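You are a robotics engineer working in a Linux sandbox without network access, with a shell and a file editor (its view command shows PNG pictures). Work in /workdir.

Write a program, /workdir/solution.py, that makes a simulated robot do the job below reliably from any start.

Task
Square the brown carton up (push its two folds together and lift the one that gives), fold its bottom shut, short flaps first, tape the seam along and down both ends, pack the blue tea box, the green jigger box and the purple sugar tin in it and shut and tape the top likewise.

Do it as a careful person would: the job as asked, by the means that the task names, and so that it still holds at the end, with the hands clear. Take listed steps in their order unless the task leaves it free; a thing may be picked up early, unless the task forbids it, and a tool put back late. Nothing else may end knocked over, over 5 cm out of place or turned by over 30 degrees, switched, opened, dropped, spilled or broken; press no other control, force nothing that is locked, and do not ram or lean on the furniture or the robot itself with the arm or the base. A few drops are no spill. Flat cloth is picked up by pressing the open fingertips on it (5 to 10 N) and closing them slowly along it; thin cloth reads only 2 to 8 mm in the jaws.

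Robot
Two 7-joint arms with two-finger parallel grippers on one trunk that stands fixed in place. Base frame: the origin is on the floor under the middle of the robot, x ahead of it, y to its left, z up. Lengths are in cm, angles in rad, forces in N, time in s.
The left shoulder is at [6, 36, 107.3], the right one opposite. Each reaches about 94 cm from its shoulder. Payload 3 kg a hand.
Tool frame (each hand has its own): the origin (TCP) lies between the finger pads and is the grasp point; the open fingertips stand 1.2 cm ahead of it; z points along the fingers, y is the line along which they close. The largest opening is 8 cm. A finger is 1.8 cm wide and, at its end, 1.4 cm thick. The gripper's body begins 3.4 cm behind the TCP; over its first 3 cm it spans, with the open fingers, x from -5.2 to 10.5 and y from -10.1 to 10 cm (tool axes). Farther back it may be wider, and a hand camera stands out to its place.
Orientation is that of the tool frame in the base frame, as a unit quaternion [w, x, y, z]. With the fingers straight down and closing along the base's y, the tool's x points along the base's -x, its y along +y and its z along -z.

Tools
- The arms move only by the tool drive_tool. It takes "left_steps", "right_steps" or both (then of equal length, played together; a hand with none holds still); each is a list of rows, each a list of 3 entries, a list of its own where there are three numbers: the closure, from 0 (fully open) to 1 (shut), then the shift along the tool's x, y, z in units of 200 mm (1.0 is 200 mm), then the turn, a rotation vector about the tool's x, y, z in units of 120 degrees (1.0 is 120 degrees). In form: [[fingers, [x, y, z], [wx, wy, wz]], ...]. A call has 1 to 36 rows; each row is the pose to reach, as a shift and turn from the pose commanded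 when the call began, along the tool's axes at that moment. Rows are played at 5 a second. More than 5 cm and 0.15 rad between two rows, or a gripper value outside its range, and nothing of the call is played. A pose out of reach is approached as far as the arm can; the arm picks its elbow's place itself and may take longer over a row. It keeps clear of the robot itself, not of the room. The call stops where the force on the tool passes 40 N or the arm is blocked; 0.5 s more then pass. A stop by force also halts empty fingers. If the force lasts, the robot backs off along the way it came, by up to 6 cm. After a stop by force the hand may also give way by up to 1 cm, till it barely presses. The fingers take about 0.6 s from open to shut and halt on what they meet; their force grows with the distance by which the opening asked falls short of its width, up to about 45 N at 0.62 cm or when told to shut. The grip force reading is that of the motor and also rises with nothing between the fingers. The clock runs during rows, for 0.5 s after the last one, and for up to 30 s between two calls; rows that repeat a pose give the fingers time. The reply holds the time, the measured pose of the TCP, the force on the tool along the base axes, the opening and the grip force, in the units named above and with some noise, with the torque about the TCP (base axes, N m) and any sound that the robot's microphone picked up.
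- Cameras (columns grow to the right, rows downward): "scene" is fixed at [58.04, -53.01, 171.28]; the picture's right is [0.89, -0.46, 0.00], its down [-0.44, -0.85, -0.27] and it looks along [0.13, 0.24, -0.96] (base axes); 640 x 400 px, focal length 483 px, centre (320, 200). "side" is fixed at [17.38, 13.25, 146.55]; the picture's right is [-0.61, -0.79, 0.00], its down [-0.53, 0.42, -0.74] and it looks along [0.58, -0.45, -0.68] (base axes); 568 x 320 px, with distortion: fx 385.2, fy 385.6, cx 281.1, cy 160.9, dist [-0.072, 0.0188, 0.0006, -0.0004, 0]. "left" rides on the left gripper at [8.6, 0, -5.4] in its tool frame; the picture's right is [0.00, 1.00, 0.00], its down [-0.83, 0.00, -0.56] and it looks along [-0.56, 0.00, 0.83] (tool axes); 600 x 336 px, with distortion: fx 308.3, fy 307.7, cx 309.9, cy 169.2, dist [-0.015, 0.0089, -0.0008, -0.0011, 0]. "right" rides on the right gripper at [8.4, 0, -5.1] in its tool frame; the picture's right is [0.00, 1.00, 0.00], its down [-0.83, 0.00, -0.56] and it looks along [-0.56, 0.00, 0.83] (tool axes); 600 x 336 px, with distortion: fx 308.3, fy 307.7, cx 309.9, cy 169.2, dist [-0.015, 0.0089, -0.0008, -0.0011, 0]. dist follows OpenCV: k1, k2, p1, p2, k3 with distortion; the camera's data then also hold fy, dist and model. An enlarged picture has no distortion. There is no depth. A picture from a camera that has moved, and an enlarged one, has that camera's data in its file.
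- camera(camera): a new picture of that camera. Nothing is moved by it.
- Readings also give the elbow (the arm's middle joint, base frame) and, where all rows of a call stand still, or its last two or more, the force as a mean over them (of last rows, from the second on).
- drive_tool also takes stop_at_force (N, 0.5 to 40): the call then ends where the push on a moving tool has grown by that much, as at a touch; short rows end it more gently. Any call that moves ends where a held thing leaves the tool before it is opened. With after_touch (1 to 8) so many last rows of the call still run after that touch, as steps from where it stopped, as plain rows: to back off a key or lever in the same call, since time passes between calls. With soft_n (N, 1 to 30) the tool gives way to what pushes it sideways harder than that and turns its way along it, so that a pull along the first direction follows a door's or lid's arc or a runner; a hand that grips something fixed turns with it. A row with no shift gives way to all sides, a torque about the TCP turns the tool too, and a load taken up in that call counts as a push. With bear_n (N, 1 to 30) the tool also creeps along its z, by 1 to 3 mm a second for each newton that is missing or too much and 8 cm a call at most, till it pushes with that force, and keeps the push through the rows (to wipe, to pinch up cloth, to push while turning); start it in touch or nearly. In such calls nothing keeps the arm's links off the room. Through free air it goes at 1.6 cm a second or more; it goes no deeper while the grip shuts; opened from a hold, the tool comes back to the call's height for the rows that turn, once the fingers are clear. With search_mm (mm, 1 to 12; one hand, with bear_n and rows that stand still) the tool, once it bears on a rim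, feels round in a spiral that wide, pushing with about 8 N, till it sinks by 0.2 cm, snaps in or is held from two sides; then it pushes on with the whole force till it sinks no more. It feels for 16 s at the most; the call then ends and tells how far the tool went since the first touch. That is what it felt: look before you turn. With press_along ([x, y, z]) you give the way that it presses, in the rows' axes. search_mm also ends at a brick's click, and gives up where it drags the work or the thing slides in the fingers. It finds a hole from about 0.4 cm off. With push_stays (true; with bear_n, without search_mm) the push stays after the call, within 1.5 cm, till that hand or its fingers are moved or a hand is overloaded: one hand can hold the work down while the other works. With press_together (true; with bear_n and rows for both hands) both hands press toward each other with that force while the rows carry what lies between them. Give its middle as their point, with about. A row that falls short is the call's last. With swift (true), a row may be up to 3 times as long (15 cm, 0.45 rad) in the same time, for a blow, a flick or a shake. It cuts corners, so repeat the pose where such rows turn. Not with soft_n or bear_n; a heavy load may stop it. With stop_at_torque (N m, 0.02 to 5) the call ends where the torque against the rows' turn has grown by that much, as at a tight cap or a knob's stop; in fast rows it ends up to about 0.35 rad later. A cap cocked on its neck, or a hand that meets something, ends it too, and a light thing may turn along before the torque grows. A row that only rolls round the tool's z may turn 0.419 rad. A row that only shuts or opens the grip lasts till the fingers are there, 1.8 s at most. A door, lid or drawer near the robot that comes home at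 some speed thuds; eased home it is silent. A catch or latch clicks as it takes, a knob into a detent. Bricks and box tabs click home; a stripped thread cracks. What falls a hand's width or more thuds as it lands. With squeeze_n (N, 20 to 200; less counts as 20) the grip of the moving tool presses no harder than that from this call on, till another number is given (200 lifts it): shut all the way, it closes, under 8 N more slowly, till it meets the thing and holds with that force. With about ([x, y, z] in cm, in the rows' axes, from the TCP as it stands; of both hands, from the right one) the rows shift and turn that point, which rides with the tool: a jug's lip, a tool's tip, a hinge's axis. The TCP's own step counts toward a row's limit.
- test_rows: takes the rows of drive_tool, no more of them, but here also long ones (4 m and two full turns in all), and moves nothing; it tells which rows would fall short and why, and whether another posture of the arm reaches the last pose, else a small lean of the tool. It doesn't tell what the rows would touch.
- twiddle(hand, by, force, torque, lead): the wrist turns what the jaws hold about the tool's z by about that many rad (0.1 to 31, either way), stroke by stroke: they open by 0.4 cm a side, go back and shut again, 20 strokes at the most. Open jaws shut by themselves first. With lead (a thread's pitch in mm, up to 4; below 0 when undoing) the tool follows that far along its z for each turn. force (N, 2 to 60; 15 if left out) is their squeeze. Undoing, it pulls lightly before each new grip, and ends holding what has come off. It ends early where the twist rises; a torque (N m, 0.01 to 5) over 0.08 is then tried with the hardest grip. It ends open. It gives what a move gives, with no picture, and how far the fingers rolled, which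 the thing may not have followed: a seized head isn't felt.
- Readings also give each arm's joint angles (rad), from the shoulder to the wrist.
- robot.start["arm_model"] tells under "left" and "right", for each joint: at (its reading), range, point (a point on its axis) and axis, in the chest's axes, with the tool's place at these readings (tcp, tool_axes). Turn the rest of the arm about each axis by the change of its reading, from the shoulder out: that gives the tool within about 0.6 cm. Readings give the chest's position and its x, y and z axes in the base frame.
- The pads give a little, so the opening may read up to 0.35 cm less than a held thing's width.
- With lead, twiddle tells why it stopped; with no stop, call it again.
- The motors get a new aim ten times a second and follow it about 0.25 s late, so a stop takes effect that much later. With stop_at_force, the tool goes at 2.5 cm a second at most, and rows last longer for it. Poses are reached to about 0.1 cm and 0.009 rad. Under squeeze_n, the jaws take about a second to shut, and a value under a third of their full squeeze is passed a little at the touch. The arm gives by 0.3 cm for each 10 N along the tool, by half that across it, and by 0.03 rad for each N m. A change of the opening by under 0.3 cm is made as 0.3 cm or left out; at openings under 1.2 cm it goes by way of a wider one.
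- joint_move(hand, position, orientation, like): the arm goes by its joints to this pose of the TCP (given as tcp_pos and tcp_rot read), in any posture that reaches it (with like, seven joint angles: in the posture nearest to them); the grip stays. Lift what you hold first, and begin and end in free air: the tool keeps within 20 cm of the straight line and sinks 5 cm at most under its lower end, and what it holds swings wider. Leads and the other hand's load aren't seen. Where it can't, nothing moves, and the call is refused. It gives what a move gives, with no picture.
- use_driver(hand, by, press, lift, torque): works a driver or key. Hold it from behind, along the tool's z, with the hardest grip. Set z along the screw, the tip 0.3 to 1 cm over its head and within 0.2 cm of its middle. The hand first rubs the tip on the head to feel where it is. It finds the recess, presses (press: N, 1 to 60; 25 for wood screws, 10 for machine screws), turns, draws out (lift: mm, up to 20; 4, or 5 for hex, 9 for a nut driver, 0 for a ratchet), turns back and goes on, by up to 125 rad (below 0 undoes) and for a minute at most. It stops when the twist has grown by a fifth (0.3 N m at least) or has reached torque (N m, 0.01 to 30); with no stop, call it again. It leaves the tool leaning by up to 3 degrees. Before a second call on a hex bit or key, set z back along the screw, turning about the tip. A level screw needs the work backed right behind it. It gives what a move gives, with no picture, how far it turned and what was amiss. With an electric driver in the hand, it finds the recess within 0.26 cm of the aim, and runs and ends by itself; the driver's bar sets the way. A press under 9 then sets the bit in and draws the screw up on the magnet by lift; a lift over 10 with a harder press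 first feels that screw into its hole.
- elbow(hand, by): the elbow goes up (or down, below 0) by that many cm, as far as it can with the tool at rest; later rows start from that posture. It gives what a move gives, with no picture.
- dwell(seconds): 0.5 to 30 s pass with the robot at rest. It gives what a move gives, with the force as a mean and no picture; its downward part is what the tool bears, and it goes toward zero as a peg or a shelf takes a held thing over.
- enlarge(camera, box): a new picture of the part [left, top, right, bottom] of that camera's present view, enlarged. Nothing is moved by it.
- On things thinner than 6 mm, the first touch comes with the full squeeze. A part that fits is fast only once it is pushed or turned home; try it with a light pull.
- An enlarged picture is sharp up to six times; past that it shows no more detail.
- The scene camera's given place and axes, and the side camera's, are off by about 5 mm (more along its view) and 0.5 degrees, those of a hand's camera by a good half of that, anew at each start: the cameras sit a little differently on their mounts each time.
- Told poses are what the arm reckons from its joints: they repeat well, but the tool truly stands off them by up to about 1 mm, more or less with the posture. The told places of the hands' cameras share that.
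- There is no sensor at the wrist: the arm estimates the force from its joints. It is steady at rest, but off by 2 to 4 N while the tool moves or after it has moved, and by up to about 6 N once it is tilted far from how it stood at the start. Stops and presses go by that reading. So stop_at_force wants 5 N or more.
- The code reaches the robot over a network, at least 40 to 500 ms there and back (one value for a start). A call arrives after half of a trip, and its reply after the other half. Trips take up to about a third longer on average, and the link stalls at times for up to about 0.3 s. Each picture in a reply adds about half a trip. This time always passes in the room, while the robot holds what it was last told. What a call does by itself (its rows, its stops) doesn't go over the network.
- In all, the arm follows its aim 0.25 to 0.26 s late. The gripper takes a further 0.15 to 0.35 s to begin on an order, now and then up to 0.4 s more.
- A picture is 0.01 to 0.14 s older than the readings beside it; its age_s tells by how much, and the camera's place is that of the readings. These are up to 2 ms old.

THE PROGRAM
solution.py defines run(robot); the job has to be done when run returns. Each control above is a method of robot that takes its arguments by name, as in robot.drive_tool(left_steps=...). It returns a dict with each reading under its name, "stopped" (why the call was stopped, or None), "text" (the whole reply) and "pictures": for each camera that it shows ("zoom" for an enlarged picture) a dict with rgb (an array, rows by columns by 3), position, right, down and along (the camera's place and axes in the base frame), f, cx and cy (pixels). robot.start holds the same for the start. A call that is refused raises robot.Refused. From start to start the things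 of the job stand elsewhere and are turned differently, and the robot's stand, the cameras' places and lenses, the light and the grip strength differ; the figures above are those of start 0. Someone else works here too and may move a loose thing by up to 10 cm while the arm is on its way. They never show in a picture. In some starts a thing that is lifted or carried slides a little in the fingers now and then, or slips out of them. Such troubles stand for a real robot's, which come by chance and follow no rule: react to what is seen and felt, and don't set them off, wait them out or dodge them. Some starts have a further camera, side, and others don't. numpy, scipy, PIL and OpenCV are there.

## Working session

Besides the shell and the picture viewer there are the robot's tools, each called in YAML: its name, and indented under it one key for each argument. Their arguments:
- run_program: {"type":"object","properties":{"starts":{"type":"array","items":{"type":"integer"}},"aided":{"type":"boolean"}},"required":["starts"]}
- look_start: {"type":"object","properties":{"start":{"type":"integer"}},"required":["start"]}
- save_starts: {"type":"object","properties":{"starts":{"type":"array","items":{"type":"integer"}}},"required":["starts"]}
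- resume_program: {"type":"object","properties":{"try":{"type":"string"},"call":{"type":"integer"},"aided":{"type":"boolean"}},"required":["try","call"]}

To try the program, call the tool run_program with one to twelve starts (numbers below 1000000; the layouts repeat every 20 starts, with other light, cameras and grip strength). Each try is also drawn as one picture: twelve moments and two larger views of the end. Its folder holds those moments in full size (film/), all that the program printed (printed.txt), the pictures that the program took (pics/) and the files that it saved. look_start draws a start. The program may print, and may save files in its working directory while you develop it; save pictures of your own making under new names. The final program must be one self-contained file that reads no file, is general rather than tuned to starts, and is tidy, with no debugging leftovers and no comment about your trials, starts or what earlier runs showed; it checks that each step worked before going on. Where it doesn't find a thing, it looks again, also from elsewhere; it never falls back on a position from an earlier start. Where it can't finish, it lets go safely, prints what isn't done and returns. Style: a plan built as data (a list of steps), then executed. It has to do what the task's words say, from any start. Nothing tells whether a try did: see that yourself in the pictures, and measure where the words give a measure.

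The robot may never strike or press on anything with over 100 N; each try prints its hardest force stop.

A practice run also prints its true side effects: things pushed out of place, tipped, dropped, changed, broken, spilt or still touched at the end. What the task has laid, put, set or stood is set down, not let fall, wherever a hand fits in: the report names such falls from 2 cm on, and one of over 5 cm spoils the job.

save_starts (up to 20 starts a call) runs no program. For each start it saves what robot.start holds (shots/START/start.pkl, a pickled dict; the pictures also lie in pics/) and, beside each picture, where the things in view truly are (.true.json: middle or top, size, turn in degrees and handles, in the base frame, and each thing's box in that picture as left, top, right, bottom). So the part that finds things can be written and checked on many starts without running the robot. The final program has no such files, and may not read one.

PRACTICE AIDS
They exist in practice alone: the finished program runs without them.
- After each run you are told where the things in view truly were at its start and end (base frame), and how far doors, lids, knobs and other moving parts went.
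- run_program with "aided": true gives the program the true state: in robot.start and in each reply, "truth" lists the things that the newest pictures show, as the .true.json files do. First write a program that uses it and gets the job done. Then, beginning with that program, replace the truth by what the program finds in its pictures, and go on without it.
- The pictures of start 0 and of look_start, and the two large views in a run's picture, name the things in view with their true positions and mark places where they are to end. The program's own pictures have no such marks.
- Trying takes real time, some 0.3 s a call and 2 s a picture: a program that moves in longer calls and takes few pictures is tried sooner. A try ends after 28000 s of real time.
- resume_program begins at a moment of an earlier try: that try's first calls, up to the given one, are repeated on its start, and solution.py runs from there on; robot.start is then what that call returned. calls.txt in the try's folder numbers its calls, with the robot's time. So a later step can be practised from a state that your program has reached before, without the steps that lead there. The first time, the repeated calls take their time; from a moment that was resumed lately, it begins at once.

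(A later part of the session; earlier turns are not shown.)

```bash
cd /workdir && wc -l prog/*.py && cat build
```

```text
  132 prog/a_geom.py
  244 prog/b_rig.py
   37 prog/c_aided.py
  452 prog/c_sight.py
  914 prog/d_job.py
   24 prog/e_run.py
  129 prog/z_dev.py
 1932 total
#!/usr/bin/env python3
"""build [final] [last=N] [from=RUN:STEP] [inspect] [noretry]"""
import sys, json, glob, re
a = sys.argv[1:]; opt = dict(x.split('=') for x in a if '=' in x)
R = lambda n: open('/workdir/prog/%s.py' % n).read()
s = R('a_geom') + R('b_rig') + R('c_sight') + R('d_job') + R('e_run')
if 'final' in a:
    s = re.sub(r'\n *DEBUG\.append.*', '', s).replace('\n\nDEBUG = []\n', '')
else:
    state, first = None, 0
    if 'from' in opt:
        run, first = opt['from'].split(':'); first = int(first)
        d = glob.glob('/workdir/runs/%s*' % run)[0]
        state = [j for j in map(json.loads, open(d + '/states.txt')) if j['step'] == first][0]
        if 'call' in opt: state.update(call=int(opt['call']), aim=None, home=[j for j in map(json.loads, open(d + '/states.txt'))][-1]['home'] or eval(opt.get('home', 'None')))
        print('resume', d, 'call', state['call'])
    s += '\nINSPECT, RETRY, DROPS = %r, %r, %d' % ('inspect' in a, 'noretry' not in a, int(opt.get('drops', 0)))
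    s += '\nSTATE = %r\nFIRST, LAST = %d, %d\n' % (state, first, int(opt.get('last', 99))) + R('z_dev')
open('/workdir/solution.py', 'w').write(s)
```

```bash
cd /workdir && cat prog/a_geom.py prog/b_rig.py
```

```text
"""Squares a flat carton up, shuts and tapes its bottom, packs three things and shuts and tapes its top."""
import collections
import contextlib
import itertools
import math

import cv2
import numpy as np
from scipy.optimize import least_squares
from scipy.spatial.transform import Rotation

# ---------------------------------------------------------------- geometry (cm, degrees, N)

X, Y, Z = np.eye(3)
TABLE = 74.0
HANDS = ('left', 'right')
SIDE = {'left': -1, 'right': 1}


def vec(*parts):
    return np.array(parts, float)


def unit(v):
    return np.asarray(v, float) / np.linalg.norm(v)


def sind(angle):
    return math.sin(math.radians(angle))


def cosd(angle):
    return math.cos(math.radians(angle))


def wrap(angle, period=360):
    return (angle + period / 2) % period - period / 2


def heading(yaw):
    return vec(cosd(yaw), sind(yaw), 0)


def bearing(v):
    return math.degrees(math.atan2(v[1], v[0]))


def spin(rotvec):
    return cv2.Rodrigues(np.asarray(rotvec, float))[0]


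def rotvec_of(R):
    return Rotation.from_matrix(R).as_rotvec()


def rot(axis, angle):
    return spin(unit(axis) * math.radians(angle))


def frame(z, x):
    """The tool's axes, fingers along z and the camera's side toward x."""
    z = unit(z)
    x = unit(x - z * (x @ z))
    return np.column_stack([x, np.cross(z, x), z])


def upright(yaw, pitch=0.0, roll=0.0):
    """Fingers down and the camera toward yaw; pitch swings the fingers toward the camera's side, roll across."""
    return frame(-Z, heading(yaw)) @ rot(Y, pitch) @ rot(X, roll)


def facing(side, across, slope, camera, roll=0.0):
    """One of two hands that point at each other along `across`, sloping down; camera 1 is above, -1 below."""
    up = rot(across, -roll) @ Z
    inward = -side * across
    return frame(inward * cosd(slope) - up * sind(slope), camera * (up * cosd(slope) + inward * sind(slope)))


class Place:
    """A position and a turn on the table."""

    def __init__(self, x, y, yaw):
        self.c, self.yaw = vec(x, y, TABLE), yaw
        self.ex, self.ey = heading(yaw), heading(yaw + 90)

    def at(self, x=0.0, y=0.0, z=0.0):
        return self.c + x * self.ex + y * self.ey + z * Z

    def shifted(self, x=0.0, y=0.0, turn=0.0):
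        return Place(*self.at(x, y)[:2], self.yaw + turn)

    def toward(self, other, share):
        return Place(*(self.c + (other.c - self.c) * share)[:2], self.yaw + wrap(other.yaw - self.yaw) * share)

    def distance(self, other):
        return float(np.linalg.norm(self.c - other.c))

    def near(self, other, cm, degrees, period=360):
        return self.distance(other) <= cm and abs(wrap(self.yaw - other.yaw, period)) <= degrees

    def __repr__(self):
        return '(%.2f, %.2f, %.1f deg)' % (self.c[0], self.c[1], self.yaw)


# The fingers: the tips stand ahead of the TCP, and have this half width and this thickness.
TIP, TIP_HALF, TIP_THICK = 1.24, 0.9, 1.4

# The carton: half its outer length and width, the board, and its shut end's height above the table.
HALF_LENGTH, HALF_WIDTH, BOARD = 9.85, 6.85, 0.35
LONG_PANEL, SHORT_PANEL = 19.0, 13.0
BOTTOM_UP, TOP_UP = 16.88, 10.5
# Each pair of flaps: the hinges' distance from the middle and their depth under the shut end.
FLAPS, FLAP_LENGTH = {'short': (9.67, 0.58), 'long': (6.67, 0.18)}, 6.6

# The things to pack: length, width and height.
BLUE, GREEN, TIN = 'blue tea box', 'green jigger box', 'purple sugar tin'
SIZES = {BLUE: (9.5, 5.0, 4.2), GREEN: (9.0, 4.4, 4.2), TIN: (5.6, 5.6, 4.0)}

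# The tape gun as it lies, x from the handle toward the roller: where it is held, the roller's axis, its lower tip.
GUN_MIDDLE, GUN_ROLL, GUN_BUTT = vec(0, 0, 2.8), vec(3.75, 0.9, 2.8), vec(-13.2, -1.75, 2.8)
GUN_GRASP, GUN_ROLLER, GUN_NOSE = vec(-4.2, -1.75, 2.9), vec(14.15, -4.9, 2.9), vec(15.5, -4.9, 0)
ROLLER_RADIUS, HANDLE_WIDTH = 1.35, 2.2


class Trouble(Exception):
    """A step did not go as it should."""


def need(condition, complaint):
    if not condition:
        raise Trouble(complaint)


# ---------------------------------------------------------------- the arms

class Arm:
    """The joint model of one arm."""

    def __init__(self, model, chest):
        self.zero = np.array(model['at'])
        self.low, self.high = np.array(model['range']).T
        self.points = np.array(model['point']) + chest
        self.axes = np.array([unit(axis) for axis in model['axis']])
        self.tcp = np.array(model['tcp']) + chest
        self.R = Rotation.from_matrix(np.array(model['tool_axes']).T).as_matrix()
        self.shoulder = self.points[1]
        wrist = self.R.T @ (self.points[5] - self.tcp)
        self.wrist_back, self.wrist_aside = -wrist[2], math.hypot(*wrist[:2])

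    def forward(self, q):
        R, t = np.eye(3), np.zeros(3)
        points, axes = np.empty((7, 3)), np.empty((7, 3))
        for i in range(7):
            points[i], axes[i] = R @ self.points[i] + t, R @ self.axes[i]
            R = R @ spin(self.axes[i] * (q[i] - self.zero[i]))
            t = points[i] - R @ self.points[i]
        return R @ self.tcp + t, R @ self.R, points, axes

    def solve(self, p, R, q, margin=0.1, free=(1, 1, 1, 1, 1, 1, 1)):
        """Joint angles near q that bring the tool to this pose, and by how much they miss it."""
        low, high = self.low + margin, self.high - margin
        for _ in range(30):
            now, turned, points, axes = self.forward(q)
            error = np.r_[(p - now) / 30, rotvec_of(R @ turned.T)]
            if np.linalg.norm(error) < 1e-3:
                break
            J = np.vstack([np.cross(axes, now - points).T / 30, axes.T]) * free
            for _ in range(2):
                step = J.T @ np.linalg.solve(J @ J.T + 2e-3 * np.eye(6), error)
                J = J * ~(((q <= low) & (step < 0)) | ((q >= high) & (step > 0)))
            q = np.clip(q + step * min(1.0, 0.4 / (np.abs(step).max() + 1e-9)), low, high)
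        return q, 30 * np.linalg.norm(error)

    def posture(self, p, R):
        """Joint angles for this pose with the elbow up, or None."""
        toward = bearing(p - R[:, 2] * self.wrist_back - self.shoulder) - bearing(self.tcp - self.shoulder)
        swing = self.zero[0] + self.zero[2] + self.axes[0][2] * math.radians(toward)
        for roll in (0.0, -2.6, 1.5):
            q, miss = self.solve(p, R, vec(swing, 0.6, 0, 1.6, 0, 1.1, roll), 0.15, (1, 1, 0, 1, 1, 1, 1))
            if miss < 0.2:
                return q
        return None

    def nearest_yaw(self, p, yaw):
        """The yaw nearest to this one that the wrist gives a hand whose fingers point down."""
        middle = bearing(p - self.shoulder) + 225
        return middle + np.clip(wrap(yaw - middle), -145, 145)

    def spare(self, p, R):
        """How much reach is left at this pose."""
        d = R.T @ (self.shoulder - p)
        return 71.6 - math.hypot(d[2] + self.wrist_back, math.hypot(*d[:2]) - self.wrist_aside)


class Rig:
    """Both arms, moved through way points in the base frame."""

    REST = {'left': vec(46, 30, 106), 'right': vec(44, -46, 106)}

    def __init__(self, robot):
        self.robot, self.reply = robot, robot.start
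        chest = np.array(robot.start['chest position'])
        self.arm = {h: Arm(robot.start['arm_model'][h], chest) for h in HANDS}
        self.aim = {h: self.pose(h) for h in HANDS}
        self.closure = {h: 1 - self.width(h) / 8 for h in HANDS}
        self.sounds, self.trail = [], []

    def pose(self, hand):
        w, x, y, z = self.reply[hand + '_tcp_rot']
        return np.array(self.reply[hand + '_tcp_pos'], float), Rotation.from_quat([x, y, z, w]).as_matrix()

    def force(self, hand):
        return np.array(self.reply[hand + '_force'], float)

    def torque(self, hand):
        return np.array(self.reply[hand + '_torque'], float)

    def width(self, hand):
        return self.reply[hand + '_width']

    def joints(self, hand):
        return np.array(self.reply[hand + '_joint angles'], float)

    def note(self, reply):
        self.reply = reply
        if reply.get('heard'):
            self.sounds.append(str(reply['heard']))

    def heard(self, sound):
        return any(sound in s for s in self.sounds)

    def rows(self, paths, step, turn):
        """Cuts way points (position, axes, closure; None keeps the last) into rows that all hands play together."""
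        last = {h: (*self.aim[h], self.closure[h]) for h in paths}
        rows = {h: [] for h in paths}
        for points in zip(*paths.values()):
            goal = {h: tuple(old if new is None else new for old, new in zip(last[h], (*point, None, None)))
                    for h, point in zip(paths, points)}
            moves = {h: (goal[h][0] - last[h][0], rotvec_of(last[h][1].T @ goal[h][1])) for h in paths}
            count = max(max(1, math.ceil(np.linalg.norm(d) / step), math.ceil(np.linalg.norm(w) / turn))
                        for d, w in moves.values())
            for h, (d, w) in moves.items():
                rows[h] += [(last[h][0] + d * k / count, last[h][1] @ spin(w * k / count), goal[h][2])
                            for k in range(1, count + 1)]
            last = goal
        return rows

    def play(self, paths, step=4.0, turn=0.13, **options):
        """Plays the paths. False if a touch that was asked for ended them; any other stop is trouble."""
        rows = self.rows(paths, step, turn)
        for first in range(0, len(next(iter(rows.values()))), 36):
            part = {h: rows[h][first:first + 36] for h in rows}
            steps = {}
            for h in part:
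                p0, R0 = self.aim[h]
                steps[h + '_steps'] = [[float(np.clip(closure, 0, 1)), (R0.T @ (p - p0) / 20).tolist(),
                                        (rotvec_of(R0.T @ R) / math.radians(120)).tolist()]
                                       for p, R, closure in part[h]]
            self.note(self.robot.drive_tool(**steps, **options))
            stopped, short = self.reply['stopped'], False
            self.extend_trail(part)
            for h in part:
                p, R, self.closure[h] = part[h][-1]
                now = self.pose(h)
                off = np.linalg.norm(now[0] - p) > 2.2 or np.linalg.norm(rotvec_of(now[1].T @ R)) > 0.12
                self.aim[h] = now if stopped or off else (p, R)
                short |= off
            if stopped:
                need('stop_at_force' in options, 'a move was stopped: %s' % stopped)
                return False
            need(not short, 'an arm fell short of its aim')
        return True

    def extend_trail(self, rows):
        """Notes the rows of a call, as far as they were played."""
        now = {h: self.pose(h) for h in rows}
        misses = sum(np.array([np.linalg.norm(p - now[h][0]) + 5 * np.linalg.norm(R - now[h][1]) for p, R, _ in rows[h]])
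                     for h in rows)
        still = {h: (*self.aim[h], self.closure[h]) for h in HANDS}
        played = len(misses) - int(np.argmin(misses[::-1]))
        self.trail += [{**still, **{h: rows[h][k] for h in rows}} for k in range(played)]

    @contextlib.contextmanager
    def retracing(self):
        """Should trouble come up, the hands go back the way they came."""
        self.trail = [{h: (*self.aim[h], self.closure[h]) for h in HANDS}]
        try:
            yield
        except Trouble:
            self.play({h: [poses[h] for poses in reversed(self.trail)] for h in HANDS})
            raise

    def go(self, hand, p=None, R=None, closure=None, **options):
        return self.play({hand: [(p, R, closure)]}, **options)

    def shift(self, hand, by, **options):
        return self.go(hand, self.aim[hand][0] + by, **options)

    def descend(self, hand, p, what):
        """Goes down to grasp something, feeling for anything in the way."""
        self.go(hand, p, step=1.0, stop_at_force=9)
        need(np.linalg.norm(self.aim[hand][0] - p) < 0.7, 'the fingers met something on the way down to the %s' % what)

    def both(self, pose, stations, hands=HANDS, **options):
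        """Plays pose(side, *station) on both hands, or on those named."""
        return self.play({h: [pose(SIDE[h], *np.atleast_1d(s)) for s in stations] for h in hands}, **options)

    def jaws(self, hand, closure, rows=3, **options):
        self.play({hand: [(None, None, closure)] * rows}, **options)

    def wait(self, seconds):
        self.note(self.robot.dwell(seconds=seconds))

    def route(self, hand, p, R, count=12):
        """A straight way to a pose, on which the wrist turns as its joints allow."""
        arm, start, q0 = self.arm[hand], self.aim[hand][0], self.joints(hand)
        q1 = arm.posture(p, R)
        need(q1 is not None, 'the %s arm does not reach there' % hand)
        return [(start + (p - start) * k, arm.forward(q0 + (q1 - q0) * k)[1])
                for k in np.linspace(0, 1, count + 1)[1:-1]] + [(p, R)]

    def travel(self, goals, closure=None):
        """Takes each hand through free air to its pose, and raises an elbow that has strayed."""
        self.play({h: [(*pose, closure) for pose in self.route(h, *goals[h])] for h in goals})
        for h in goals:
            if abs(self.joints(h)[2]) > 0.3:
                self.note(self.robot.elbow(hand=h, by=20))

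    def above(self, hand, p, R, height):
        """The pose lifted to this height above the table, drawn in where the reach runs out."""
        p = vec(p[0], p[1], max(p[2], TABLE + height))
        while self.arm[hand].spare(p, R) < 0.3 and p[0] > 50:
            p = p + unit((self.arm[hand].shoulder - p) * (1, 1, 0)) * 0.5
        return p, R

    def rise(self, hands, height):
        paths = {h: [self.above(h, *self.aim[h], height)] for h in hands if self.aim[h][0][2] < TABLE + height - 0.1}
        if paths:
            self.play(paths)

    def rest(self, hands=HANDS):
        """Takes the hands up and out of the way, fingers down."""
        hands = [h for h in hands if np.linalg.norm(self.aim[h][0] - self.REST[h]) > 0.5]
        if hands:
            self.rise(hands, 27)
            self.travel({h: (self.REST[h], upright(180)) for h in hands})

    def within_reach(self, hand, p, R):
        """The pose, leaning away from the shoulder as little as the reach demands."""
        across = np.cross(p - self.arm[hand].shoulder, Z)
        for lean in range(0, 25, 3):
            leaning = rot(across, lean) @ R
            if self.arm[hand].spare(p, leaning) > 0.6:
                break
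        return p, leaning

    def forces(self):
        return {h: self.force(h) for h in HANDS}

    def push(self, hand, direction, free):
        """How hard a hand pushes this way, against the readings taken before the touch."""
        return float((free[hand] - self.force(hand)) @ direction)

    def bear(self, hands, direction, free, wanted, give=0.04, limit=1.2):
        """Moves hands that are in touch, or nearly, till each pushes with about the wanted force; gives how far."""
        moved = dict.fromkeys(hands, 0.0)
        for _ in range(7):
            lack = {h: wanted - self.push(h, direction, free) for h in hands}
            lack = {h: n if n > 0.2 * wanted else min(0, n + max(6, 0.5 * wanted)) for h, n in lack.items()}
            by = {h: np.clip(moved[h] + np.clip(lack[h] * give, -0.4, 0.4), -limit, limit) - moved[h] for h in hands}
            if all(abs(d) < 0.02 for d in by.values()):
                break
            self.play({h: [(self.aim[h][0] + direction * by[h],)] for h in hands}, step=0.2)
            moved = {h: moved[h] + by[h] for h in hands}
        need(all(self.push(h, direction, free) > 0.4 * wanted for h in hands), 'nothing is there to press on')
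        return moved
```

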